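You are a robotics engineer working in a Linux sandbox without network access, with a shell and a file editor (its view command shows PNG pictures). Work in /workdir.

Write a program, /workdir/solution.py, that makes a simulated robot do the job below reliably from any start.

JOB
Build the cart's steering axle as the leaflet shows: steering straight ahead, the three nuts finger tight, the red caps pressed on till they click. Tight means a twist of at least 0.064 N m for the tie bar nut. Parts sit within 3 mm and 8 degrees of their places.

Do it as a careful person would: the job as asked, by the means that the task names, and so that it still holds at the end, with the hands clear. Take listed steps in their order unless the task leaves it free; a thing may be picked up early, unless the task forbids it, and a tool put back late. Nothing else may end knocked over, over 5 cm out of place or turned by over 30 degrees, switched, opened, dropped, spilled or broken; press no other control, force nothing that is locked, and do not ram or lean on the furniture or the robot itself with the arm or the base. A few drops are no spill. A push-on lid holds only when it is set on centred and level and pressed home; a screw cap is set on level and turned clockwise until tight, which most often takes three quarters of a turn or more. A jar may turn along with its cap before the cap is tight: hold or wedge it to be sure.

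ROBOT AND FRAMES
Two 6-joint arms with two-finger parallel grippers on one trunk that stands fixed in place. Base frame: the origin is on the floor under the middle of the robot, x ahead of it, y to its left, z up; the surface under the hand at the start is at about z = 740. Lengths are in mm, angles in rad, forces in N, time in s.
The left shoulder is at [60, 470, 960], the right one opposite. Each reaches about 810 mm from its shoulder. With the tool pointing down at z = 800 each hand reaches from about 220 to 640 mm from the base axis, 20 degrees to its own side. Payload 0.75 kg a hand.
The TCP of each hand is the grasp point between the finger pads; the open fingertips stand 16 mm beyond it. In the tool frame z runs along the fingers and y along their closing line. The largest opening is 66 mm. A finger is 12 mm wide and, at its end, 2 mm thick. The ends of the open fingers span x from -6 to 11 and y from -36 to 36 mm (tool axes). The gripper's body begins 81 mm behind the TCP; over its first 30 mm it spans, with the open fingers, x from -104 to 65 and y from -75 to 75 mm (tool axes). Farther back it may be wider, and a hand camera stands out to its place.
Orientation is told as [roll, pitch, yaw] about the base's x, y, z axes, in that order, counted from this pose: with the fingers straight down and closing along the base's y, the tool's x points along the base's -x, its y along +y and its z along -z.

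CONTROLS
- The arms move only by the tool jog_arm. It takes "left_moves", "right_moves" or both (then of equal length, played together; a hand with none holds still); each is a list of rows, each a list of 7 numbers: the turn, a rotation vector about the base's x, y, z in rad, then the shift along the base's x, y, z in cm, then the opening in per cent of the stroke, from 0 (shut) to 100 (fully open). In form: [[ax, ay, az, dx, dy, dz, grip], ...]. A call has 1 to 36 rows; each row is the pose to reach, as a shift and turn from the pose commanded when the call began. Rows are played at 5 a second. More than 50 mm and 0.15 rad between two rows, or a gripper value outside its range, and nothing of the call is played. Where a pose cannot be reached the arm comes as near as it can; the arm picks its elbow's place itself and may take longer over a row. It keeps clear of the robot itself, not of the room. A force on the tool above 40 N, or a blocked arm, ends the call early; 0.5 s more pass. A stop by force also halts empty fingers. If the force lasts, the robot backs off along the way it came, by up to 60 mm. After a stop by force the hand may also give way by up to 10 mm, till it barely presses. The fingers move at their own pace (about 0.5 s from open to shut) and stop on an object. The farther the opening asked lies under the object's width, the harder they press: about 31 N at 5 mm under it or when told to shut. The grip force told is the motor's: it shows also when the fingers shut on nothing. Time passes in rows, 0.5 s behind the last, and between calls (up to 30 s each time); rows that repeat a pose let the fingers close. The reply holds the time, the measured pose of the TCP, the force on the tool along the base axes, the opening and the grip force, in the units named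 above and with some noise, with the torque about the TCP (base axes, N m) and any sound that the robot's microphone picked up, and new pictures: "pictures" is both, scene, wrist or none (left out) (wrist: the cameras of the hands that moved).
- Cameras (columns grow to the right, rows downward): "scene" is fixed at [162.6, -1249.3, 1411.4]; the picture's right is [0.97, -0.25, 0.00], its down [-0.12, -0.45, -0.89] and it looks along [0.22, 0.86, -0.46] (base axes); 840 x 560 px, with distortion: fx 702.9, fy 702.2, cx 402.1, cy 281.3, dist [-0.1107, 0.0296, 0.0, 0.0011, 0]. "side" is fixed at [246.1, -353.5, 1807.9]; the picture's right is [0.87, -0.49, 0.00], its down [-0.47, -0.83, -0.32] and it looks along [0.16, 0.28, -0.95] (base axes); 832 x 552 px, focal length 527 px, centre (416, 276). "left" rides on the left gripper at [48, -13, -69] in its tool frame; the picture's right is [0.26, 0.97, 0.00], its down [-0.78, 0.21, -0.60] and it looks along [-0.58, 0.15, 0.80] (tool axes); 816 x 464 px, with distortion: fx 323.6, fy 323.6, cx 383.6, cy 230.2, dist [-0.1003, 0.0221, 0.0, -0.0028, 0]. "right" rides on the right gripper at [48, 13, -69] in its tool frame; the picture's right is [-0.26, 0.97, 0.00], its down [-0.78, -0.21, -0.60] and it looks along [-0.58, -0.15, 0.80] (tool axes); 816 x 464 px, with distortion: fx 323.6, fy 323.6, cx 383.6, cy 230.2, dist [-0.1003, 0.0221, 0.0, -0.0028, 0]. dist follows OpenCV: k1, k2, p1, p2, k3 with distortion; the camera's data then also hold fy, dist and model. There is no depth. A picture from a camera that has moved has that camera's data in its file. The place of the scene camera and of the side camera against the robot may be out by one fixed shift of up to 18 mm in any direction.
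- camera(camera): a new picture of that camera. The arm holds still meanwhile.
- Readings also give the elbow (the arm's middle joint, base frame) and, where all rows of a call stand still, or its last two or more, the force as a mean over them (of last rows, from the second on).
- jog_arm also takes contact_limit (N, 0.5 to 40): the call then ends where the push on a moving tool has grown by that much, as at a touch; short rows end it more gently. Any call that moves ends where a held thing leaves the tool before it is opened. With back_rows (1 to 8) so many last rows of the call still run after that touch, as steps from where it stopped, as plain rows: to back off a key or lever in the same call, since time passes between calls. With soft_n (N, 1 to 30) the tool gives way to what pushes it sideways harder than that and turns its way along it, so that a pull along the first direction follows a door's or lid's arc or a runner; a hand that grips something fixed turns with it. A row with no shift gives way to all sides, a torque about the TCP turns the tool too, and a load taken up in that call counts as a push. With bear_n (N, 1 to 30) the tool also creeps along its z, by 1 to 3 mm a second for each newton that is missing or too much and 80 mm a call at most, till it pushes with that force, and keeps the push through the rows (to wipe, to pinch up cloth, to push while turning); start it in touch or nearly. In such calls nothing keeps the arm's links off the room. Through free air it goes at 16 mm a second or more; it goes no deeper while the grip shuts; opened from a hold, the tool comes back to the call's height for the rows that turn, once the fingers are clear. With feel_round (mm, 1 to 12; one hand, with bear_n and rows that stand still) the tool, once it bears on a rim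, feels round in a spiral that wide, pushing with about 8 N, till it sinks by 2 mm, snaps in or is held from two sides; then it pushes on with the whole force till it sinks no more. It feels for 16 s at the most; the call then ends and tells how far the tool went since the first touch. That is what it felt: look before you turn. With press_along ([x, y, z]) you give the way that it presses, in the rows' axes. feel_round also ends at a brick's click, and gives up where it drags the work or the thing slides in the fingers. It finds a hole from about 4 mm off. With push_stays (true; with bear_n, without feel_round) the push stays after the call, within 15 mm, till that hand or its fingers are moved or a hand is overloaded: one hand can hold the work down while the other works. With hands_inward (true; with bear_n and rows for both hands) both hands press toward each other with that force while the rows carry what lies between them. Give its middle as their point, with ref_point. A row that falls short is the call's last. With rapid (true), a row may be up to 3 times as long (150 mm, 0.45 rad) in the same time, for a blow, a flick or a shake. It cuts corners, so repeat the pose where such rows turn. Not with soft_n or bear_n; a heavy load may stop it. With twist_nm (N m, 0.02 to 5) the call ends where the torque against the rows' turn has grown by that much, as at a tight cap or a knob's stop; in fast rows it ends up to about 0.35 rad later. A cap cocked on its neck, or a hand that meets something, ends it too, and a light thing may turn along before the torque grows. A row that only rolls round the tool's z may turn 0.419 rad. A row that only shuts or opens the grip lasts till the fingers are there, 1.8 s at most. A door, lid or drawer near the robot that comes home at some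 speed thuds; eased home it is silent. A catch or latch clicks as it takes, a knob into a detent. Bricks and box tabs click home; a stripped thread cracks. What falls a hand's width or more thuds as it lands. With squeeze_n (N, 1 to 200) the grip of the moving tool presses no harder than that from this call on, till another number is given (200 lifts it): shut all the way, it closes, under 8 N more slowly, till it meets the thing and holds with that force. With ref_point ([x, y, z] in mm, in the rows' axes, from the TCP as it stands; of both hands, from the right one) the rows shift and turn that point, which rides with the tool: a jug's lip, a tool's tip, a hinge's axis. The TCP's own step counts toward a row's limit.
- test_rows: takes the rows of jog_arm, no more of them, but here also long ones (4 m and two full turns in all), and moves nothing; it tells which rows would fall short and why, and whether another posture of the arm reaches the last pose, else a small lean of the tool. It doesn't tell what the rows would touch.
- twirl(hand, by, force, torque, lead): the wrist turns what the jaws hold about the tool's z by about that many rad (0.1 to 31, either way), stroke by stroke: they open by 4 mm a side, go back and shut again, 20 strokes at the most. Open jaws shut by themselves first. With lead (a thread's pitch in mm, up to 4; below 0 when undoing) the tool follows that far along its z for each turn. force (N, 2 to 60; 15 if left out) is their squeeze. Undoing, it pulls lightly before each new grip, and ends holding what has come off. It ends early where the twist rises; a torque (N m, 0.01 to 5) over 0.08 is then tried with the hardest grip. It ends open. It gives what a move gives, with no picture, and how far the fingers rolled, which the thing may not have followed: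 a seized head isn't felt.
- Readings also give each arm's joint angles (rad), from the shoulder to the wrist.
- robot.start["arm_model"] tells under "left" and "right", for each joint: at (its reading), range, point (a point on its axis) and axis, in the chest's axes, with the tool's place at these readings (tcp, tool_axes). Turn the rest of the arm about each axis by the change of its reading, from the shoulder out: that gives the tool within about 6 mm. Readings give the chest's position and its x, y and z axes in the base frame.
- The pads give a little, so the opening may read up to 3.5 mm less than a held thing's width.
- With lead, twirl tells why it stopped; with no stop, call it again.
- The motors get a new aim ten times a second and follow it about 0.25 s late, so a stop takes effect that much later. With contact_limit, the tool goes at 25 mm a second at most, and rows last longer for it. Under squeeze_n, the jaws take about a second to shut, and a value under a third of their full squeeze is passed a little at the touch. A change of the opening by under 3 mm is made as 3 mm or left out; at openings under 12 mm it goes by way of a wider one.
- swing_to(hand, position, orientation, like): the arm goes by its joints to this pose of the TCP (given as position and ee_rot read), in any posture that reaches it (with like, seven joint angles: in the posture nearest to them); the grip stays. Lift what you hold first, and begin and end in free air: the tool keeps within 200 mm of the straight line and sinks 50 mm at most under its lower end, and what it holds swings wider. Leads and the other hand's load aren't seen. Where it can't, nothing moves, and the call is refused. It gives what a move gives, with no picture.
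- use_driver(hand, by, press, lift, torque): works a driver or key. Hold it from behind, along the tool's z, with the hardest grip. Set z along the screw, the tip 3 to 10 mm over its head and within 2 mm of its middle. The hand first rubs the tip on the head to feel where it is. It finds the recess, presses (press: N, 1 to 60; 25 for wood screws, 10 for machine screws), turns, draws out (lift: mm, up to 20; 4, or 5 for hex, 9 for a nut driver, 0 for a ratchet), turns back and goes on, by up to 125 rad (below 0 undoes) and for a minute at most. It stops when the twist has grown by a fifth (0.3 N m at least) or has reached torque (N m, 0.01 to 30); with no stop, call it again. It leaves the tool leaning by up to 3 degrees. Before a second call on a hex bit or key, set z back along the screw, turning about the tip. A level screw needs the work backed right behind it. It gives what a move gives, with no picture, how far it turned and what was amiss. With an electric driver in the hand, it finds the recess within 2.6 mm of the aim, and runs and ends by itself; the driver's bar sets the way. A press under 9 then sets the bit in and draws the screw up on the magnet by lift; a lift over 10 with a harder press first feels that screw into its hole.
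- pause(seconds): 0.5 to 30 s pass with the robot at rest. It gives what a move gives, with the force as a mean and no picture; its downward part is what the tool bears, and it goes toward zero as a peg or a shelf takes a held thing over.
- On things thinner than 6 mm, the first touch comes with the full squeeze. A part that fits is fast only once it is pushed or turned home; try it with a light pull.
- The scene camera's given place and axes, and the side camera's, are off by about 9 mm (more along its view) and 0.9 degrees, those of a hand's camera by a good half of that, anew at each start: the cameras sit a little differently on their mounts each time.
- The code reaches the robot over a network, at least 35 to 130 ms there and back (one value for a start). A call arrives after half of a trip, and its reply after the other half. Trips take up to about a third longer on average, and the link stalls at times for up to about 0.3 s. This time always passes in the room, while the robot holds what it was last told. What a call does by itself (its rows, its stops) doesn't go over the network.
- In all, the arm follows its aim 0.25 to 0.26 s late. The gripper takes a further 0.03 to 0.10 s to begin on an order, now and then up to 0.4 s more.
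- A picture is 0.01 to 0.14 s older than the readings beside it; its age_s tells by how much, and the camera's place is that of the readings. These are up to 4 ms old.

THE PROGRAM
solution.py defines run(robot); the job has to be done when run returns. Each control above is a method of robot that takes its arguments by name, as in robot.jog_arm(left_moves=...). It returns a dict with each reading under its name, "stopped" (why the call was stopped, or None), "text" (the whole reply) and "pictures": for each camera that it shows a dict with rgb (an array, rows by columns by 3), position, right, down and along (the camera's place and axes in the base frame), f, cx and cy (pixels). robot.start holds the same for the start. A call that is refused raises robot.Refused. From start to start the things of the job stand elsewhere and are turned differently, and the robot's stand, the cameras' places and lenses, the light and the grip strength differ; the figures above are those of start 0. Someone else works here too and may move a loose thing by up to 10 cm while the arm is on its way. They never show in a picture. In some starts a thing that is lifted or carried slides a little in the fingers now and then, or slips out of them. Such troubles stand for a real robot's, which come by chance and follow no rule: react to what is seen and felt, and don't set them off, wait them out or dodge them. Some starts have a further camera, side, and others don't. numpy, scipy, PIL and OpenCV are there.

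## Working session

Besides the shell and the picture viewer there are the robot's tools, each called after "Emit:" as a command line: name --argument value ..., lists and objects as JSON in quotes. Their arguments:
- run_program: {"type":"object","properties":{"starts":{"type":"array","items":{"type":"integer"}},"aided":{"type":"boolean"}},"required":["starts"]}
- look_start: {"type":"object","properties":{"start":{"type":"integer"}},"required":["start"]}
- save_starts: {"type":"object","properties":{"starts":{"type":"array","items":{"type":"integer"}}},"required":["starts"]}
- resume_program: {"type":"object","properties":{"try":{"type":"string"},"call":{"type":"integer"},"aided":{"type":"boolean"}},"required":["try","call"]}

Start 0 reads:
time_s: 0.0
left_position: [321.2, 147.2, 1062.0]
left_ee_rot: [0.012, 0.007, -0.002]
left_force: [-0.8, -0.1, -0.3]
left_torque: [0.02, -0.02, -0.04]
left_opening: 66.0
left_gripper_force: 0.1
left_joint angles: [0.892, 0.202, 0.0, 1.302, -0.002, 1.651, 0.888]
left_elbow: [135.0, 378.0, 1242.1]
right_position: [329.1, -126.5, 1019.8]
right_ee_rot: [-0.012, 0.009, 0.002]
right_force: [0.7, -0.2, -0.4]
right_torque: [-0.01, -0.02, 0.01]
right_opening: 66.0
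right_gripper_force: 0.0
right_joint angles: [0.906, 0.278, 0.0, 1.335, 0.0, 1.545, 0.904]
right_elbow: [146.0, -360.1, 1232.0]
chest position: [-0.1, -0.1, 960.0]
chest axes: [[1.0, 0.0, 0.0], [0.0, 1.0, 0.0], [0.0, 0.0, 1.0]]
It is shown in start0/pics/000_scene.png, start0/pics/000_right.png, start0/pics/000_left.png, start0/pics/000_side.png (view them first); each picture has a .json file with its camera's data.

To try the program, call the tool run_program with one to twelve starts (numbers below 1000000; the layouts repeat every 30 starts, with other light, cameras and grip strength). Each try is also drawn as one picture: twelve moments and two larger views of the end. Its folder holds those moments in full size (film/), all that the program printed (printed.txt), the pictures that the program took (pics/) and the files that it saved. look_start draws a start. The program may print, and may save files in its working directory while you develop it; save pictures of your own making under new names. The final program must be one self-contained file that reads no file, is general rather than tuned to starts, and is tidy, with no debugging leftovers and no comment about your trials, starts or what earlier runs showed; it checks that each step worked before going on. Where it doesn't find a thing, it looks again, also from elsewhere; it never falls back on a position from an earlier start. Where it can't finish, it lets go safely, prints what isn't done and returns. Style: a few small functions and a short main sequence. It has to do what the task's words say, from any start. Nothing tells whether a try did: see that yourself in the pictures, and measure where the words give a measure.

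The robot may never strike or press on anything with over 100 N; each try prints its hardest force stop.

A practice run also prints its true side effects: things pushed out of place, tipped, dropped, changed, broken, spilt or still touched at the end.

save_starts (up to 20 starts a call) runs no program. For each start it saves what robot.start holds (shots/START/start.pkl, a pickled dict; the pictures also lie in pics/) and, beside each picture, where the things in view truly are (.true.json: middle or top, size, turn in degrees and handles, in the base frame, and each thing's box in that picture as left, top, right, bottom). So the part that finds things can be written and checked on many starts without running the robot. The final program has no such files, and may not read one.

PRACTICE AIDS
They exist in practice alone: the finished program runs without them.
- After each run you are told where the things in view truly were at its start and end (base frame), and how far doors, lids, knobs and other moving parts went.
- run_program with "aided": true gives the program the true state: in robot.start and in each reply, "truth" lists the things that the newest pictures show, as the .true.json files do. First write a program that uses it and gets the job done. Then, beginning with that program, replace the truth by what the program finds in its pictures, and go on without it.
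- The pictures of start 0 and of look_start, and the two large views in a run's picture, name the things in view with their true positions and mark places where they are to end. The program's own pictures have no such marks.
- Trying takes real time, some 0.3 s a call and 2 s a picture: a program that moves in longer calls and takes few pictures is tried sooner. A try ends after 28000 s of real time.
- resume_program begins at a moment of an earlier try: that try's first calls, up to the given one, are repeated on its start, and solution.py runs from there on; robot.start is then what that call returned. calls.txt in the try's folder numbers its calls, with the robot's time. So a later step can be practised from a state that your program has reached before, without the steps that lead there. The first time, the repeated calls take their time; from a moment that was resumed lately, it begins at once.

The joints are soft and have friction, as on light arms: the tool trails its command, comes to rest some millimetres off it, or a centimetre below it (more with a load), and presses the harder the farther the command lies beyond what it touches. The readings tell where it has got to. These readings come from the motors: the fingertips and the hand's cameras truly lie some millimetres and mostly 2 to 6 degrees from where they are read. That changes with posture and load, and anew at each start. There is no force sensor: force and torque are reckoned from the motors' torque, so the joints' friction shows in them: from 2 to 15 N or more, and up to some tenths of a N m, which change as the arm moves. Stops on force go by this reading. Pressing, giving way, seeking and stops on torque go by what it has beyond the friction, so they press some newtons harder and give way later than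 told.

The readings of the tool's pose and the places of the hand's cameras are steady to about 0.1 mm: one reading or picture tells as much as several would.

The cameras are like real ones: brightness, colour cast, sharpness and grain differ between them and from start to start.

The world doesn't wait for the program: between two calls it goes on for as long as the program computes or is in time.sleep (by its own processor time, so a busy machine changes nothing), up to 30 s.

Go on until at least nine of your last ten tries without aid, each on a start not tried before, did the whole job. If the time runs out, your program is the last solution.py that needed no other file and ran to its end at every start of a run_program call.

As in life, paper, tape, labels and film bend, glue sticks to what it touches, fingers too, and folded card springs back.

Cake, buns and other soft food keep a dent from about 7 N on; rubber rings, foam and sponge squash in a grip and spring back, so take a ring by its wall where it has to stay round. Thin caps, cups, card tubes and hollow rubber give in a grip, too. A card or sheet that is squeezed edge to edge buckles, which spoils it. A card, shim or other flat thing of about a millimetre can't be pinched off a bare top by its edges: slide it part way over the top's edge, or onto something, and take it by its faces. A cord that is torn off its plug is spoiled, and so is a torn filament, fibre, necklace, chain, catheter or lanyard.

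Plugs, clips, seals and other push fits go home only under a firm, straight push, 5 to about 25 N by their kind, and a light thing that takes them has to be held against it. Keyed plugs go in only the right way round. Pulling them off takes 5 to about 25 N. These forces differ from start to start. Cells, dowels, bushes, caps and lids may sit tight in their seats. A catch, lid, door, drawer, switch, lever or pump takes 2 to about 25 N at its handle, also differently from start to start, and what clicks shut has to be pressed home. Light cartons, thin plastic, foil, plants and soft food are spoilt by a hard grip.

```bash
cd /workdir; ls -laR . | head -50; cat start0/pics/*.json | head -200
```

```text
.:
total 16
drwxr-xr-x  4 agent agent 4096 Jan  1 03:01 .
drwxr-xr-x 22 root  root  4096 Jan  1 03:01 ..
drwxr-xr-x  2 agent agent 4096 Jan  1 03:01 pics
drwxr-xr-x  3 agent agent 4096 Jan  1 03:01 start0

./pics:
total 8
drwxr-xr-x 2 agent agent 4096 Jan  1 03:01 .
drwxr-xr-x 4 agent agent 4096 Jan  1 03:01 ..

./start0:
total 12
drwxr-xr-x 3 agent agent 4096 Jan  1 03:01 .
drwxr-xr-x 4 agent agent 4096 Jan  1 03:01 ..
drwxr-xr-x 2 agent agent 4096 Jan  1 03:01 pics

./start0/pics:
total 2040
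drwxr-xr-x 2 agent agent   4096 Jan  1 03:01 .
drwxr-xr-x 3 agent agent   4096 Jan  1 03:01 ..
-rw-r--r-- 1 agent agent    272 Jan  1  1970 000_left.json
-rw-r--r-- 1 agent agent 486000 Jan  1  1970 000_left.png
-rw-r--r-- 1 agent agent    273 Jan  1  1970 000_right.json
-rw-r--r-- 1 agent agent 424603 Jan  1  1970 000_right.png
-rw-r--r-- 1 agent agent    272 Jan  1  1970 000_scene.json
-rw-r--r-- 1 agent agent 565703 Jan  1  1970 000_scene.png
-rw-r--r-- 1 agent agent    197 Jan  1  1970 000_side.json
-rw-r--r-- 1 agent agent 577681 Jan  1  1970 000_side.png
{"position": [273.4, 133.6, 1130.8], "right": [-0.2538, 0.9671, 0.0133], "down": [0.7808, 0.1967, 0.5931], "along": [0.5709, 0.1609, -0.8051], "f": 323.6, "cx": 383.6, "cy": 230.2, "fy": 323.6, "dist": [-0.1003, 0.0221, 0.0, -0.0028, 0], "model": "radial", "age_s": 0.083}{"position": [282.0, -112.2, 1090.0], "right": [0.2547, 0.9669, -0.0144], "down": [0.7813, -0.197, 0.5923], "along": [0.5699, -0.162, -0.8056], "f": 323.6, "cx": 383.6, "cy": 230.2, "fy": 323.6, "dist": [-0.1003, 0.0221, 0.0, -0.0028, 0], "model": "radial", "age_s": 0.086}{"position": [162.6, -1249.3, 1411.4], "right": [0.9687, -0.2484, 0.0], "down": [-0.1152, -0.4491, -0.886], "along": [0.2201, 0.8583, -0.4636], "f": 702.9, "cx": 402.1, "cy": 281.3, "fy": 702.2, "dist": [-0.1107, 0.0296, 0.0, 0.0011, 0], "model": "radial", "age_s": 0.085}{"position": [246.1, -353.5, 1807.9], "right": [0.8699, -0.4932, 0.0], "down": [-0.4678, -0.8251, -0.3169], "along": [0.1563, 0.2756, -0.9485], "f": 527.3, "cx": 416.0, "cy": 276.0, "age_s": 0.111}
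```

View /workdir/start0/pics/000_scene.png

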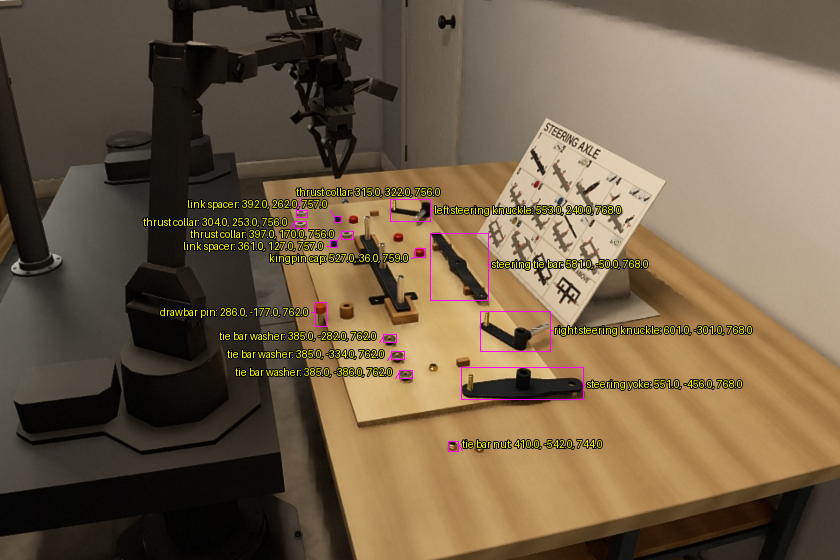

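View /workdir/start0/pics/000_right.png

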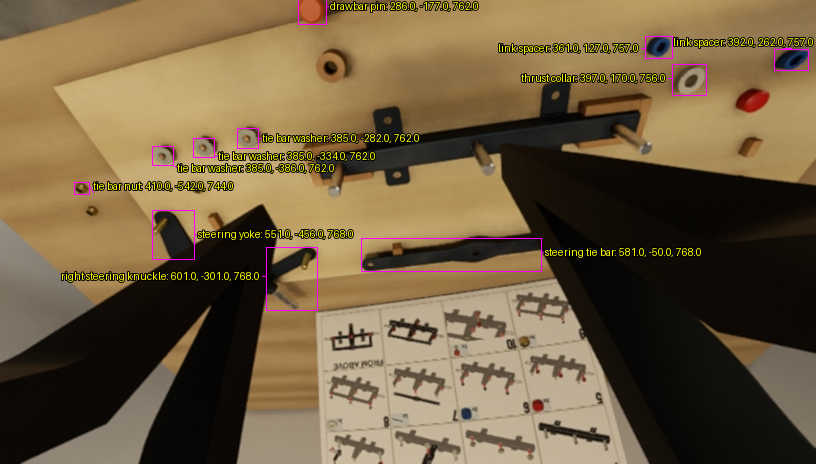

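View /workdir/start0/pics/000_left.png

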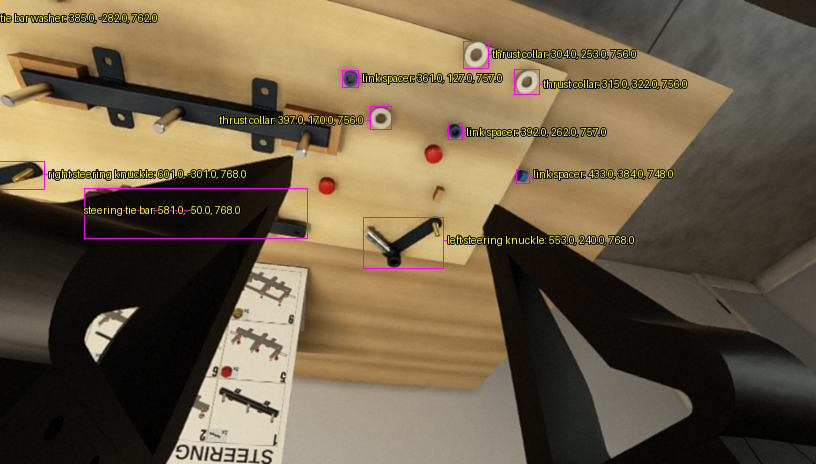

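View /workdir/start0/pics/000_side.png

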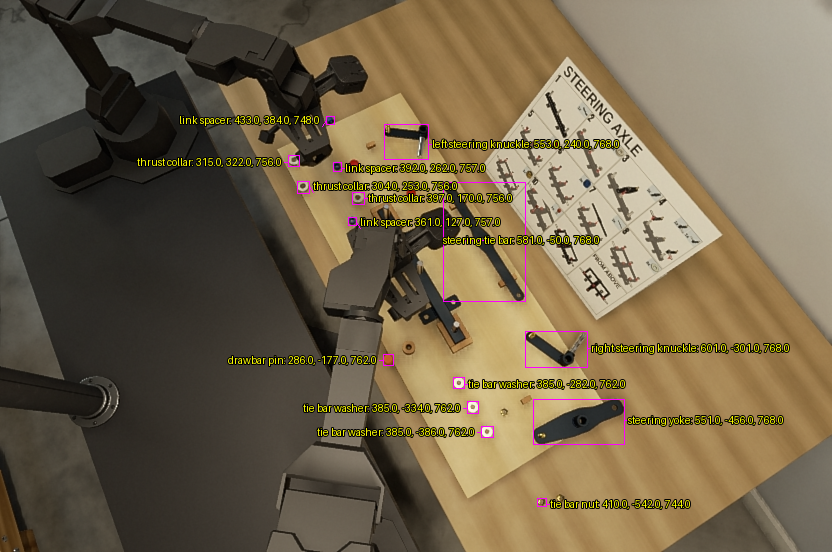

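Emit:
save_starts --starts '[0,1,2,3,4,5,6,7,8,9,10,11,12,13,14,15,16,17,18,19]'

```text
shots/0: start.pkl, pics/000_scene.true.json, pics/000_right.true.json, pics/000_left.true.json, pics/000_side.true.json
shots/1: start.pkl, pics/000_scene.true.json, pics/000_right.true.json, pics/000_left.true.json, pics/000_side.true.json
shots/2: start.pkl, pics/000_scene.true.json, pics/000_right.true.json, pics/000_left.true.json, pics/000_side.true.json
shots/3: start.pkl, pics/000_scene.true.json, pics/000_right.true.json, pics/000_left.true.json, pics/000_side.true.json
shots/4: start.pkl, pics/000_scene.true.json, pics/000_right.true.json, pics/000_left.true.json, pics/000_side.true.json
shots/5: start.pkl, pics/000_scene.true.json, pics/000_right.true.json, pics/000_left.true.json, pics/000_side.true.json
shots/6: start.pkl, pics/000_scene.true.json, pics/000_right.true.json, pics/000_left.true.json, pics/000_side.true.json
shots/7: start.pkl, pics/000_scene.true.json, pics/000_right.true.json, pics/000_left.true.json, pics/000_side.true.json
shots/8: start.pkl, pics/000_scene.true.json, pics/000_right.true.json, pics/000_left.true.json, pics/000_side.true.json
shots/9: start.pkl, pics/000_scene.true.json, pics/000_right.true.json, pics/000_left.true.json, pics/000_side.true.json
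shots/10: start.pkl, pics/000_scene.true.json, pics/000_right.true.json, pics/000_left.true.json, pics/000_side.true.json
shots/11: start.pkl, pics/000_scene.true.json, pics/000_right.true.json, pics/000_left.true.json, pics/000_side.true.json
shots/12: start.pkl, pics/000_scene.true.json, pics/000_right.true.json, pics/000_left.true.json, pics/000_side.true.json
shots/13: start.pkl, pics/000_scene.true.json, pics/000_right.true.json, pics/000_left.true.json, pics/000_side.true.json
shots/14: start.pkl, pics/000_scene.true.json, pics/000_right.true.json, pics/000_left.true.json, pics/000_side.true.json
shots/15: start.pkl, pics/000_scene.true.json, pics/000_right.true.json, pics/000_left.true.json, pics/000_side.true.json
shots/16: start.pkl, pics/000_scene.true.json, pics/000_right.true.json, pics/000_left.true.json, pics/000_side.true.json
shots/17: start.pkl, pics/000_scene.true.json, pics/000_right.true.json, pics/000_left.true.json, pics/000_side.true.json
shots/18: start.pkl, pics/000_scene.true.json, pics/000_right.true.json, pics/000_left.true.json, pics/000_side.true.json
shots/19: start.pkl, pics/000_scene.true.json, pics/000_right.true.json, pics/000_left.true.json, pics/000_side.true.json
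```

```bash
cd /workdir; ls -R . | head -60; nproc; free -g; python3 -V; python3 -c "import cv2, scipy, numpy; print(cv2.__version__, scipy.__version__, numpy.__version__)"; pip list 2>/dev/null
```

```text
.:
pics
shots
start0

./pics:

./shots:
0
1
10
11
12
13
14
15
16
17
18
19
2
3
4
5
6
7
8
9

./shots/0:
pics
start.pkl

./shots/0/pics:
000_left.json
000_left.png
000_left.true.json
000_right.json
000_right.png
000_right.true.json
000_scene.json
000_scene.png
000_scene.true.json
000_side.json
000_side.png
000_side.true.json

./shots/1:
pics
start.pkl

./shots/1/pics:
000_left.json
000_left.png
000_left.true.json
000_right.json
000_right.png
000_right.true.json
000_scene.json
000_scene.png
2
               total        used        free      shared  buff/cache   available
Mem:               3           0           3           0           0           3
Swap:              0           0           0
Python 3.13.15
4.12.0 1.16.1 2.3.5
```

Emit:
save_starts --starts '[20,21,22,23,24,25,26,27,28,29]'

```text
shots/20: start.pkl, pics/000_scene.true.json, pics/000_right.true.json, pics/000_left.true.json, pics/000_side.true.json
shots/21: start.pkl, pics/000_scene.true.json, pics/000_right.true.json, pics/000_left.true.json, pics/000_side.true.json
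shots/22: start.pkl, pics/000_scene.true.json, pics/000_right.true.json, pics/000_left.true.json, pics/000_side.true.json
shots/23: start.pkl, pics/000_scene.true.json, pics/000_right.true.json, pics/000_left.true.json, pics/000_side.true.json
shots/24: start.pkl, pics/000_scene.true.json, pics/000_right.true.json, pics/000_left.true.json, pics/000_side.true.json
shots/25: start.pkl, pics/000_scene.true.json, pics/000_right.true.json, pics/000_left.true.json, pics/000_side.true.json
shots/26: start.pkl, pics/000_scene.true.json, pics/000_right.true.json, pics/000_left.true.json, pics/000_side.true.json
shots/27: start.pkl, pics/000_scene.true.json, pics/000_right.true.json, pics/000_left.true.json, pics/000_side.true.json
shots/28: start.pkl, pics/000_scene.true.json, pics/000_right.true.json, pics/000_left.true.json, pics/000_side.true.json
shots/29: start.pkl, pics/000_scene.true.json, pics/000_right.true.json, pics/000_left.true.json, pics/000_side.true.json
```

```bash
cd /workdir; python3 -c "
import pickle, json
s=pickle.load(open('shots/0/start.pkl','rb'))
for k,v in s.items():
    if k=='pictures':
        for c,p in v.items(): print(c,{a:(b if a!='rgb' else b.shape) for a,b in p.items()})
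    else: print(k,':',v)
"; for c in scene side left right; do echo $c; cat shots/0/pics/000_$c.true.json; echo; done
```

```text
stopped : None
text : time_s: 0.0
left_position: [321.2, 147.2, 1062.0]
left_ee_rot: [0.012, 0.007, -0.002]
left_force: [-0.8, -0.1, -0.3]
left_torque: [0.02, -0.02, -0.04]
left_opening: 66.0
left_gripper_force: 0.1
left_joint angles: [0.892, 0.202, 0.0, 1.302, -0.002, 1.651, 0.888]
left_elbow: [135.0, 378.0, 1242.1]
right_position: [329.1, -126.5, 1019.8]
right_ee_rot: [-0.012, 0.009, 0.002]
right_force: [0.7, -0.2, -0.4]
right_torque: [-0.01, -0.02, 0.01]
right_opening: 66.0
right_gripper_force: 0.0
right_joint angles: [0.906, 0.278, 0.0, 1.335, 0.0, 1.545, 0.904]
right_elbow: [146.0, -360.1, 1232.0]
chest position: [-0.1, -0.1, 960.0]
chest axes: [[1.0, 0.0, 0.0], [0.0, 1.0, 0.0], [0.0, 0.0, 1.0]]
time_s : 0.0
left_position : [321.2, 147.2, 1062.0]
left_ee_rot : [0.012, 0.007, -0.002]
left_force : [-0.8, -0.1, -0.3]
left_torque : [0.02, -0.02, -0.04]
left_opening : 66.0
left_gripper_force : 0.1
left_joint angles : [0.892, 0.202, 0.0, 1.302, -0.002, 1.651, 0.888]
left_elbow : [135.0, 378.0, 1242.1]
right_position : [329.1, -126.5, 1019.8]
right_ee_rot : [-0.012, 0.009, 0.002]
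right_force : [0.7, -0.2, -0.4]
right_torque : [-0.01, -0.02, 0.01]
right_opening : 66.0
right_gripper_force : 0.0
right_joint angles : [0.906, 0.278, 0.0, 1.335, 0.0, 1.545, 0.904]
right_elbow : [146.0, -360.1, 1232.0]
chest position : [-0.1, -0.1, 960.0]
chest axes : [[1.0, 0.0, 0.0], [0.0, 1.0, 0.0], [0.0, 0.0, 1.0]]
scene {'position': array([  162.6, -1249.3,  1411.4]), 'right': array([ 0.9687, -0.2484,  0.    ]), 'down': array([-0.1152, -0.4491, -0.886 ]), 'along': array([ 0.2201,  0.8583, -0.4636]), 'f': 702.9, 'cx': 402.1, 'cy': 281.3, 'fy': 702.2, 'dist': array([-0.1107,  0.0296,  0.    ,  0.0011,  0.    ]), 'model': 'radial', 'age_s': 0.085, 'rgb': (560, 840, 3)}
right {'position': array([ 282. , -112.2, 1090. ]), 'right': array([ 0.2547,  0.9669, -0.0144]), 'down': array([ 0.7813, -0.197 ,  0.5923]), 'along': array([ 0.5699, -0.162 , -0.8056]), 'f': 323.6, 'cx': 383.6, 'cy': 230.2, 'fy': 323.6, 'dist': array([-0.1003,  0.0221,  0.    , -0.0028,  0.    ]), 'model': 'radial', 'age_s': 0.086, 'rgb': (464, 816, 3)}
left {'position': array([ 273.4,  133.6, 1130.8]), 'right': array([-0.2538,  0.9671,  0.0133]), 'down': array([0.7808, 0.1967, 0.5931]), 'along': array([ 0.5709,  0.1609, -0.8051]), 'f': 323.6, 'cx': 383.6, 'cy': 230.2, 'fy': 323.6, 'dist': array([-0.1003,  0.0221,  0.    , -0.0028,  0.    ]), 'model': 'radial', 'age_s': 0.083, 'rgb': (464, 816, 3)}
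side {'position': array([ 246.1, -353.5, 1807.9]), 'right': array([ 0.8699, -0.4932,  0.    ]), 'down': array([-0.4678, -0.8251, -0.3169]), 'along': array([ 0.1563,  0.2756, -0.9485]), 'f': 527.3, 'cx': 416.0, 'cy': 276.0, 'age_s': 0.111, 'rgb': (552, 832, 3)}
arm_model : {'left': {'at': [0.89134, 0.20298, 0.0, 1.30202, -0.00105, 1.65143, 0.88872], 'range': [[-3.05433, 3.05433], [-1.81514, 1.22173], [0.0, 0.0], [0.03491, 3.10669], [-3.05433, 3.05433], [-1.8326, 2.19911], [-3.05433, 3.05433]], 'point': [[60.0, 470.0, -48.1], [60.0, 470.0, 0.0], [60.0, 470.0, 0.0], [134.7, 377.6, 281.8], [260.1, 222.3, 295.0], [322.8, 144.7, 301.6], [321.9, 146.0, 196.8]], 'axis': [[0.0, 0.0, -1.0], [0.7779, 0.6284, 0.0], [0.0, 0.0, 0.0], [0.7779, 0.6284, 0.0], [-0.6271, 0.7762, -0.0658], [0.7778, 0.6285, 0.0011], [0.0085, -0.0122, 0.9999]], 'slides': [False, False, False, False, False, False, False], 'tcp': [321.2, 147.2, 101.8], 'tool_axes': [[-1.0, 0.0016, 0.0077], [0.0017, 0.9999, 0.0122], [-0.0077, 0.0122, -0.9999]]}, 'right': {'at': [0.906, 0.27838, 0.0, 1.33483, 0.00017, 1.54409, 0.90338], 'range': [[-3.05433, 3.05433], [-1.81514, 1.22173], [0.0, 0.0], [0.03491, 3.10669], [-3.05433, 3.05433], [-1.8326, 2.19911], [-3.05433, 3.05433]], 'point': [[60.0, -470.0, -48.0], [60.0, -470.0, 0.0], [60.0, -470.0, 0.0], [146.2, -360.1, 272.1], [269.4, -202.8, 263.6], [331.1, -124.2, 259.4], [330.0, -125.4, 154.7]], 'axis': [[0.0, 0.0, 1.0], [-0.787, 0.6169, 0.0], [0.0, 0.0, 0.0], [-0.787, 0.6169, 0.0], [0.6163, 0.7863, -0.0423], [-0.787, 0.6169, 0.0002], [-0.0098, -0.0121, -0.9999]], 'slides': [False, False, False, False, False, False, False], 'tcp': [329.2, -126.6, 59.7], 'tool_axes': [[-1.0, -0.0018, 0.009], [-0.0019, 0.9999, -0.0121], [-0.009, -0.0121, -0.9999]]}}
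scene
{"time_s": 0.0, "things": [{"name": "left steering knuckle", "centre": [553.0, 240.0, 768.0], "size": [77.0, 99.0, 32.0], "yaw": 54.0, "tilt": 0, "foot_top_z": [752.0, 784.0], "box": [390, 199, 430, 221]}, {"name": "right steering knuckle", "centre": [601.0, -301.0, 768.0], "size": [77.0, 99.0, 32.0], "yaw": 23.0, "tilt": 0, "foot_top_z": [752.0, 784.0], "box": [480, 311, 550, 351]}, {"name": "steering yoke", "centre": [551.0, -456.0, 768.0], "size": [46.0, 182.0, 32.0], "yaw": 80.0, "tilt": 0, "foot_top_z": [752.0, 784.0], "box": [461, 367, 583, 399]}, {"name": "steering tie bar", "centre": [581.0, -50.0, 768.0], "size": [303.0, 34.0, 4.0], "yaw": -90.0, "tilt": 0, "foot_top_z": [766.0, 770.0], "box": [430, 233, 488, 300]}, {"name": "thrust collar", "centre": [397.0, 170.0, 756.0], "size": [25.0, 24.0, 8.0], "yaw": 20.0, "tilt": 0, "foot_top_z": [752.0, 760.0], "box": [341, 231, 353, 239]}, {"name": "link spacer", "centre": [361.0, 127.0, 757.0], "size": [16.0, 15.0, 10.0], "yaw": -2.0, "tilt": 0, "foot_top_z": [752.0, 762.0], "box": [330, 240, 337, 247]}, {"name": "tie bar washer", "centre": [385.0, -282.0, 762.0], "size": [21.0, 21.0, 2.0], "yaw": -90.0, "tilt": 0, "foot_top_z": [761.0, 763.0], "box": [383, 334, 396, 342]}, {"name": "thrust collar", "centre": [304.0, 253.0, 756.0], "size": [25.0, 24.0, 8.0], "yaw": 137.0, "tilt": 0, "foot_top_z": [752.0, 760.0], "box": [294, 221, 306, 228]}, {"name": "link spacer", "centre": [392.0, 262.0, 757.0], "size": [16.0, 15.0, 10.0], "yaw": 93.0, "tilt": 0, "foot_top_z": [752.0, 762.0], "box": [334, 216, 341, 222]}, {"name": "tie bar washer", "centre": [385.0, -334.0, 762.0], "size": [21.0, 21.0, 2.0], "yaw": -90.0, "tilt": 0, "foot_top_z": [761.0, 763.0], "box": [391, 351, 404, 359]}, {"name": "thrust collar", "centre":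 [315.0, 322.0, 756.0], "size": [25.0, 24.0, 8.0], "yaw": -114.0, "tilt": 0, "foot_top_z": [752.0, 760.0], "box": [296, 210, 307, 217]}, {"name": "link spacer", "centre": [433.0, 384.0, 748.0], "size": [16.0, 15.0, 10.0], "yaw": 178.0, "tilt": 90, "foot_top_z": [740.0, 755.0]}, {"name": "tie bar washer", "centre": [385.0, -386.0, 762.0], "size": [21.0, 21.0, 2.0], "yaw": -90.0, "tilt": 0, "foot_top_z": [761.0, 763.0], "box": [399, 370, 412, 378]}, {"name": "drawbar pin", "centre": [286.0, -177.0, 762.0], "size": [20.0, 20.0, 44.0], "yaw": -132.0, "tilt": 0, "foot_top_z": [740.0, 784.0], "box": [315, 302, 326, 326]}, {"name": "tie bar nut", "centre": [410.0, -542.0, 744.0], "size": [15.0, 13.0, 8.0], "yaw": 70.0, "tilt": 0, "foot_top_z": [740.0, 748.0], "box": [448, 441, 458, 451]}, {"name": "kingpin cap", "centre": [527.0, 36.0, 759.0], "size": [22.0, 22.0, 14.0], "yaw": -104.0, "tilt": 0, "foot_top_z": [752.0, 766.0], "box": [415, 248, 425, 257]}]}
side
{"time_s": 0.0, "things": [{"name": "left steering knuckle", "centre": [553.0, 240.0, 768.0], "size": [77.0, 99.0, 32.0], "yaw": 54.0, "tilt": 0, "foot_top_z": [752.0, 784.0], "box": [384, 124, 428, 159]}, {"name": "right steering knuckle", "centre": [601.0, -301.0, 768.0], "size": [77.0, 99.0, 32.0], "yaw": 23.0, "tilt": 0, "foot_top_z": [752.0, 784.0], "box": [525, 331, 587, 367]}, {"name": "steering yoke", "centre": [551.0, -456.0, 768.0], "size": [46.0, 182.0, 32.0], "yaw": 80.0, "tilt": 0, "foot_top_z": [752.0, 784.0], "box": [533, 399, 624, 444]}, {"name": "steering tie bar", "centre": [581.0, -50.0, 768.0], "size": [303.0, 34.0, 4.0], "yaw": -90.0, "tilt": 0, "foot_top_z": [766.0, 770.0], "box": [443, 182, 525, 301]}, {"name": "thrust collar", "centre": [397.0, 170.0, 756.0], "size": [25.0, 24.0, 8.0], "yaw": 20.0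, "tilt": 0, "foot_top_z": [752.0, 760.0], "box": [352, 192, 364, 204]}, {"name": "link spacer", "centre": [361.0, 127.0, 757.0], "size": [16.0, 15.0, 10.0], "yaw": -2.0, "tilt": 0, "foot_top_z": [752.0, 762.0], "box": [348, 217, 356, 225]}, {"name": "tie bar washer", "centre": [385.0, -282.0, 762.0], "size": [21.0, 21.0, 2.0], "yaw": -90.0, "tilt": 0, "foot_top_z": [761.0, 763.0], "box": [453, 377, 464, 388]}, {"name": "thrust collar", "centre": [304.0, 253.0, 756.0], "size": [25.0, 24.0, 8.0], "yaw": 137.0, "tilt": 0, "foot_top_z": [752.0, 760.0], "box": [297, 181, 309, 193]}, {"name": "link spacer", "centre": [392.0, 262.0, 757.0], "size": [16.0, 15.0, 10.0], "yaw": 93.0, "tilt": 0, "foot_top_z": [752.0, 762.0], "box": [333, 162, 341, 171]}, {"name": "tie bar washer", "centre": [385.0, -334.0, 762.0], "size": [21.0, 21.0, 2.0], "yaw": -90.0, "tilt": 0, "foot_top_z": [761.0, 763.0], "box": [467, 401, 478, 413]}, {"name": "thrust collar", "centre": [315.0, 322.0, 756.0], "size": [25.0, 24.0, 8.0], "yaw": -114.0, "tilt": 0, "foot_top_z": [752.0, 760.0], "box": [288, 155, 299, 166]}, {"name": "link spacer", "centre": [433.0, 384.0, 748.0], "size": [16.0, 15.0, 10.0], "yaw": 178.0, "tilt": 90, "foot_top_z": [740.0, 755.0], "box": [326, 116, 334, 124]}, {"name": "tie bar washer", "centre": [385.0, -386.0, 762.0], "size": [21.0, 21.0, 2.0], "yaw": -90.0, "tilt": 0, "foot_top_z": [761.0, 763.0], "box": [481, 426, 493, 437]}, {"name": "drawbar pin", "centre": [286.0, -177.0, 762.0], "size": [20.0, 20.0, 44.0], "yaw": -132.0, "tilt": 0, "foot_top_z": [740.0, 784.0], "box": [383, 354, 393, 365]}, {"name": "tie bar nut", "centre": [410.0, -542.0, 744.0], "size": [15.0, 13.0, 8.0], "yaw": 70.0, "tilt": 0, "foot_top_z": [740.0, 748.0], "box": [537, 498, 546, 506]}, {"name": "kingpin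 cap", "centre": [527.0, 36.0, 759.0], "size": [22.0, 22.0, 14.0], "yaw": -104.0, "tilt": 0, "foot_top_z": [752.0, 766.0]}]}
left
{"time_s": 0.0, "things": [{"name": "left steering knuckle", "centre": [553.0, 240.0, 768.0], "size": [77.0, 99.0, 32.0], "yaw": 54.0, "tilt": 0, "foot_top_z": [752.0, 784.0], "box": [363, 217, 443, 268]}, {"name": "right steering knuckle", "centre": [601.0, -301.0, 768.0], "size": [77.0, 99.0, 32.0], "yaw": 23.0, "tilt": 0, "foot_top_z": [752.0, 784.0], "box": [-50, 161, 44, 189]}, {"name": "steering yoke", "centre": [551.0, -456.0, 768.0], "size": [46.0, 182.0, 32.0], "yaw": 80.0, "tilt": 0, "foot_top_z": [752.0, 784.0]}, {"name": "steering tie bar", "centre": [581.0, -50.0, 768.0], "size": [303.0, 34.0, 4.0], "yaw": -90.0, "tilt": 0, "foot_top_z": [766.0, 770.0], "box": [84, 188, 307, 238]}, {"name": "thrust collar", "centre": [397.0, 170.0, 756.0], "size": [25.0, 24.0, 8.0], "yaw": 20.0, "tilt": 0, "foot_top_z": [752.0, 760.0], "box": [370, 106, 391, 129]}, {"name": "link spacer", "centre": [361.0, 127.0, 757.0], "size": [16.0, 15.0, 10.0], "yaw": -2.0, "tilt": 0, "foot_top_z": [752.0, 762.0], "box": [342, 70, 358, 87]}, {"name": "tie bar washer", "centre": [385.0, -282.0, 762.0], "size": [21.0, 21.0, 2.0], "yaw": -90.0, "tilt": 0, "foot_top_z": [761.0, 763.0], "box": [-71, 4, -53, 27]}, {"name": "thrust collar", "centre": [304.0, 253.0, 756.0], "size": [25.0, 24.0, 8.0], "yaw": 137.0, "tilt": 0, "foot_top_z": [752.0, 760.0], "box": [463, 41, 488, 68]}, {"name": "link spacer", "centre": [392.0, 262.0, 757.0], "size": [16.0, 15.0, 10.0], "yaw": 93.0, "tilt": 0, "foot_top_z": [752.0, 762.0], "box": [448, 123, 462, 139]}, {"name": "tie bar washer", "centre": [385.0, -334.0, 762.0], "size": [21.0, 21.0, 2.0], "yaw": -90.0, "tilt": 0, "foot_top_z":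 [761.0, 763.0]}, {"name": "thrust collar", "centre": [315.0, 322.0, 756.0], "size": [25.0, 24.0, 8.0], "yaw": -114.0, "tilt": 0, "foot_top_z": [752.0, 760.0], "box": [514, 69, 539, 94]}, {"name": "link spacer", "centre": [433.0, 384.0, 748.0], "size": [16.0, 15.0, 10.0], "yaw": 178.0, "tilt": 90, "foot_top_z": [740.0, 755.0], "box": [516, 169, 529, 183]}, {"name": "tie bar washer", "centre": [385.0, -386.0, 762.0], "size": [21.0, 21.0, 2.0], "yaw": -90.0, "tilt": 0, "foot_top_z": [761.0, 763.0]}, {"name": "drawbar pin", "centre": [286.0, -177.0, 762.0], "size": [20.0, 20.0, 44.0], "yaw": -132.0, "tilt": 0, "foot_top_z": [740.0, 784.0]}, {"name": "tie bar nut", "centre": [410.0, -542.0, 744.0], "size": [15.0, 13.0, 8.0], "yaw": 70.0, "tilt": 0, "foot_top_z": [740.0, 748.0]}, {"name": "kingpin cap", "centre": [527.0, 36.0, 759.0], "size": [22.0, 22.0, 14.0], "yaw": -104.0, "tilt": 0, "foot_top_z": [752.0, 766.0]}]}
right
{"time_s": 0.0, "things": [{"name": "left steering knuckle", "centre": [553.0, 240.0, 768.0], "size": [77.0, 99.0, 32.0], "yaw": 54.0, "tilt": 0, "foot_top_z": [752.0, 784.0]}, {"name": "right steering knuckle", "centre": [601.0, -301.0, 768.0], "size": [77.0, 99.0, 32.0], "yaw": 23.0, "tilt": 0, "foot_top_z": [752.0, 784.0], "box": [266, 247, 317, 310]}, {"name": "steering yoke", "centre": [551.0, -456.0, 768.0], "size": [46.0, 182.0, 32.0], "yaw": 80.0, "tilt": 0, "foot_top_z": [752.0, 784.0], "box": [152, 210, 194, 259]}, {"name": "steering tie bar", "centre": [581.0, -50.0, 768.0], "size": [303.0, 34.0, 4.0], "yaw": -90.0, "tilt": 0, "foot_top_z": [766.0, 770.0], "box": [361, 238, 541, 271]}, {"name": "thrust collar", "centre": [397.0, 170.0, 756.0], "size": [25.0, 24.0, 8.0], "yaw": 20.0, "tilt": 0, "foot_top_z": [752.0, 760.0], "box": [672, 64, 706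, 95]}, {"name": "link spacer", "centre": [361.0, 127.0, 757.0], "size": [16.0, 15.0, 10.0], "yaw": -2.0, "tilt": 0, "foot_top_z": [752.0, 762.0], "box": [645, 36, 672, 58]}, {"name": "tie bar washer", "centre": [385.0, -282.0, 762.0], "size": [21.0, 21.0, 2.0], "yaw": -90.0, "tilt": 0, "foot_top_z": [761.0, 763.0], "box": [237, 128, 258, 148]}, {"name": "thrust collar", "centre": [304.0, 253.0, 756.0], "size": [25.0, 24.0, 8.0], "yaw": 137.0, "tilt": 0, "foot_top_z": [752.0, 760.0]}, {"name": "link spacer", "centre": [392.0, 262.0, 757.0], "size": [16.0, 15.0, 10.0], "yaw": 93.0, "tilt": 0, "foot_top_z": [752.0, 762.0], "box": [774, 49, 808, 70]}, {"name": "tie bar washer", "centre": [385.0, -334.0, 762.0], "size": [21.0, 21.0, 2.0], "yaw": -90.0, "tilt": 0, "foot_top_z": [761.0, 763.0], "box": [193, 138, 214, 157]}, {"name": "thrust collar", "centre": [315.0, 322.0, 756.0], "size": [25.0, 24.0, 8.0], "yaw": -114.0, "tilt": 0, "foot_top_z": [752.0, 760.0]}, {"name": "link spacer", "centre": [433.0, 384.0, 748.0], "size": [16.0, 15.0, 10.0], "yaw": 178.0, "tilt": 90, "foot_top_z": [740.0, 755.0]}, {"name": "tie bar washer", "centre": [385.0, -386.0, 762.0], "size": [21.0, 21.0, 2.0], "yaw": -90.0, "tilt": 0, "foot_top_z": [761.0, 763.0], "box": [152, 146, 173, 165]}, {"name": "drawbar pin", "centre": [286.0, -177.0, 762.0], "size": [20.0, 20.0, 44.0], "yaw": -132.0, "tilt": 0, "foot_top_z": [740.0, 784.0], "box": [298, -6, 326, 24]}, {"name": "tie bar nut", "centre": [410.0, -542.0, 744.0], "size": [15.0, 13.0, 8.0], "yaw": 70.0, "tilt": 0, "foot_top_z": [740.0, 748.0], "box": [74, 182, 89, 194]}, {"name": "kingpin cap", "centre": [527.0, 36.0, 759.0], "size": [22.0, 22.0, 14.0], "yaw": -104.0, "tilt": 0, "foot_top_z": [752.0, 766.0]}]}
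```

```bash
cd /workdir; mkdir -p tools v; python3 -c "
import pickle, json, numpy as np, cv2, os
ims=[]
for i in range(30):
    s=pickle.load(open(f'shots/{i}/start.pkl','rb'))
    print(i, list(s['pictures']), s['left_position'], s['right_position'], s['chest position'], s['pictures']['scene']['position'], s['pictures']['scene']['rgb'].shape, s['pictures']['left']['f'], s['pictures']['left']['rgb'].shape, s['arm_model']['left']['point'][1])
for k in range(3):
    ims=[]
    for i in range(k*6,k*6+6):
        s=pickle.load(open(f'shots/{i}/start.pkl','rb'))
        im=s['pictures']['scene']['rgb'][...,::-1]
        im=cv2.resize(im,(840,560)).copy(); cv2.putText(im,str(i),(10,30),0,1,(0,255,0),2); ims.append(im)
    cv2.imwrite(f'v/scenes{k}.png',np.vstack([np.hstack(ims[j*2:j*2+2]) for j in range(3)]))
"
```

```text
0 ['scene', 'right', 'left', 'side'] [321.2, 147.2, 1062.0] [329.1, -126.5, 1019.8] [-0.1, -0.1, 960.0] [  162.6 -1249.3  1411.4] (560, 840, 3) 323.6 (464, 816, 3) [60.0, 470.0, 0.0]
1 ['scene', 'right', 'left', 'side'] [337.5, 102.2, 1018.8] [358.4, -213.1, 1042.3] [-0.3, 0.1, 960.0] [ 308.8 -898.4 1410.9] (560, 840, 3) 323.6 (464, 816, 3) [60.0, 470.0, 0.0]
2 ['scene', 'right', 'left', 'side'] [341.2, 89.2, 970.7] [309.0, -172.2, 1072.9] [-0.1, 0.0, 960.1] [-237.   350.2 1405.6] (560, 840, 3) 323.6 (464, 816, 3) [60.0, 470.0, 0.0]
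3 ['scene', 'right', 'left', 'side'] [343.9, 74.6, 970.0] [397.9, -259.6, 1028.8] [0.0, 0.1, 959.9] [  89.2 -842.  1386.1] (560, 840, 3) 323.6 (464, 816, 3) [60.0, 470.0, 0.0]
4 ['scene', 'right', 'left', 'side'] [279.4, 72.6, 1062.5] [298.0, -189.9, 1092.9] [0.1, -0.1, 960.0] [ 426.6 -960.9 1174.9] (560, 840, 3) 323.6 (464, 816, 3) [60.0, 470.0, 0.0]
5 ['scene', 'right', 'left', 'side'] [340.1, 92.5, 1005.3] [342.7, -238.8, 1091.4] [-0.1, -0.2, 960.0] [ 250.3 -855.1 1403.6] (560, 840, 3) 323.6 (464, 816, 3) [60.0, 470.0, 0.0]
6 ['scene', 'right', 'left', 'side'] [335.9, 106.9, 1012.6] [259.1, -127.7, 1077.8] [0.0, -0.0, 959.8] [ 742.2  512.2 1597.9] (560, 840, 3) 323.6 (464, 816, 3) [60.0, 470.0, 0.0]
7 ['scene', 'right', 'left', 'side'] [342.1, 83.1, 969.7] [315.0, -159.2, 1079.9] [0.0, 0.0, 960.0] [ 673.1  460.1 1624.1] (560, 840, 3) 323.6 (464, 816, 3) [60.0, 470.0, 0.0]
8 ['scene', 'right', 'left', 'side'] [342.9, 81.4, 970.4] [264.3, -115.7, 1072.8] [-0.0, -0.0, 960.1] [  90.6 -978.5 1196.5] (560, 840, 3) 323.6 (464, 816, 3) [60.0, 470.0, 0.0]
9 ['scene', 'right', 'left', 'side'] [284.0, 52.1, 1044.9] [424.0, -331.4, 1069.6] [-0.1, -0.1, 959.9] [  120.9 -1035.3  1236.4] (560, 840, 3) 323.6 (464, 816, 3) [60.0, 470.0, 0.0]
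10 ['scene', 'right', 'left', 'side'] [341.6, 85.0, 970.5] [357.7, -215.9, 1040.9] [-0.1, 0.1, 960.0] [  192.4 -1053.4  1676.3] (560, 840, 3) 323.6 (464, 816, 3) [60.0, 470.0, 0.0]
11 ['scene', 'right', 'left', 'side'] [336.4, 108.1, 1028.0] [375.1, -181.7, 994.6] [0.0, -0.1, 959.9] [   1.9 -856.5 1252.4] (560, 840, 3) 323.6 (464, 816, 3) [60.0, 470.0, 0.0]
12 ['scene', 'right', 'left', 'side'] [272.4, 94.6, 1083.7] [333.0, -115.3, 1005.1] [0.0, -0.2, 959.9] [ 166.5 -232.7 1811.1] (560, 840, 3) 323.6 (464, 816, 3) [60.0, 470.0, 0.0]
13 ['scene', 'right', 'left', 'side'] [342.2, 84.4, 1023.2] [302.3, -183.3, 1093.2] [0.0, 0.1, 960.1] [  52.9  449.4 1633.9] (560, 840, 3) 323.6 (464, 816, 3) [60.0, 470.0, 0.0]
14 ['scene', 'right', 'left', 'side'] [341.7, 84.2, 991.7] [378.1, -243.8, 995.4] [0.0, 0.1, 960.1] [ 234.   782.7 1085.7] (560, 840, 3) 323.6 (464, 816, 3) [60.0, 470.0, 0.0]
15 ['scene', 'right', 'left', 'side'] [276.1, 83.3, 1071.0] [421.9, -279.8, 1036.3] [-0.1, 0.1, 960.0] [   94.5 -1027.1  1079.2] (560, 840, 3) 323.6 (464, 816, 3) [60.0, 470.0, 0.0]
16 ['scene', 'right', 'left', 'side'] [395.5, 131.3, 970.5] [325.4, -136.1, 1016.2] [0.1, -0.0, 960.0] [ 282.7 -924.3 1305.8] (560, 840, 3) 323.6 (464, 816, 3) [60.0, 470.0, 0.0]
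17 ['scene', 'right', 'left', 'side'] [344.9, 70.6, 970.8] [416.8, -278.8, 1014.9] [0.1, 0.1, 960.1] [-256.1  712.9 1622.8] (560, 840, 3) 323.6 (464, 816, 3) [60.0, 470.0, 0.0]
18 ['scene', 'right', 'left', 'side'] [348.2, 51.6, 1004.4] [345.4, -235.2, 1005.1] [0.0, -0.0, 960.0] [ 118.9 -986.1 1158.2] (560, 840, 3) 323.6 (464, 816, 3) [60.0, 470.0, 0.0]
19 ['scene', 'right', 'left', 'side'] [343.4, 78.6, 970.3] [357.3, -215.7, 1064.5] [0.0, -0.1, 960.0] [ 151.7 -988.6 1159.6] (560, 840, 3) 323.6 (464, 816, 3) [60.0, 470.0, 0.0]
20 ['scene', 'right', 'left', 'side'] [388.1, 150.5, 970.8] [316.1, -157.4, 1089.9] [0.1, -0.1, 960.1] [ 118.4 -850.6 1471.1] (560, 840, 3) 323.6 (464, 816, 3) [60.0, 470.0, 0.0]
21 ['scene', 'right', 'left', 'side'] [348.6, 50.3, 1010.1] [348.0, -230.5, 1069.7] [-0.0, 0.2, 960.0] [-221.6 -471.8 1363.1] (560, 840, 3) 323.6 (464, 816, 3) [60.0, 470.0, 0.0]
22 ['scene', 'right', 'left', 'side'] [349.0, 44.5, 969.7] [342.7, -238.6, 1020.6] [-0.0, 0.1, 959.9] [ 119.  -987.  1391.4] (560, 840, 3) 323.6 (464, 816, 3) [60.0, 470.0, 0.0]
23 ['scene', 'right', 'left', 'side'] [337.7, 99.9, 970.6] [304.6, -178.1, 1077.3] [0.1, 0.1, 960.2] [  98.2  476.9 1679.6] (560, 840, 3) 323.6 (464, 816, 3) [60.0, 470.0, 0.0]
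24 ['scene', 'right', 'left', 'side'] [325.2, 137.5, 1012.8] [315.7, -158.0, 1031.8] [0.1, 0.0, 960.0] [  78.6 -857.  1063. ] (560, 840, 3) 323.6 (464, 816, 3) [60.0, 470.0, 0.0]
25 ['scene', 'right', 'left', 'side'] [268.4, 106.9, 1075.1] [326.7, -132.1, 1042.1] [-0.0, -0.0, 960.0] [ 797.3  457.2 1581.3] (560, 840, 3) 323.6 (464, 816, 3) [60.0, 470.0, 0.0]
26 ['scene', 'right', 'left', 'side'] [318.1, 154.0, 1062.0] [370.9, -190.9, 1014.9] [0.0, 0.0, 960.1] [ 794.4  418.8 1616.7] (560, 840, 3) 323.6 (464, 816, 3) [60.0, 470.0, 0.0]
27 ['scene', 'right', 'left', 'side'] [348.3, 50.1, 969.8] [369.5, -298.8, 1004.1] [-0.0, 0.1, 960.1] [  86.5  732.6 1238.9] (560, 840, 3) 323.6 (464, 816, 3) [60.0, 470.0, 0.0]
28 ['scene', 'right', 'left', 'side'] [344.0, 77.2, 1033.8] [346.6, -233.3, 1070.6] [-0.0, -0.0, 959.8] [ 638.3   22.  1859.3] (560, 840, 3) 323.6 (464, 816, 3) [60.0, 470.0, 0.0]
29 ['scene', 'right', 'left', 'side'] [341.9, 84.5, 970.3] [342.4, -238.6, 1077.9] [0.0, -0.1, 960.0] [ 663.8  -57.8 1849. ] (560, 840, 3) 323.6 (464, 816, 3) [60.0, 470.0, 0.0]
```

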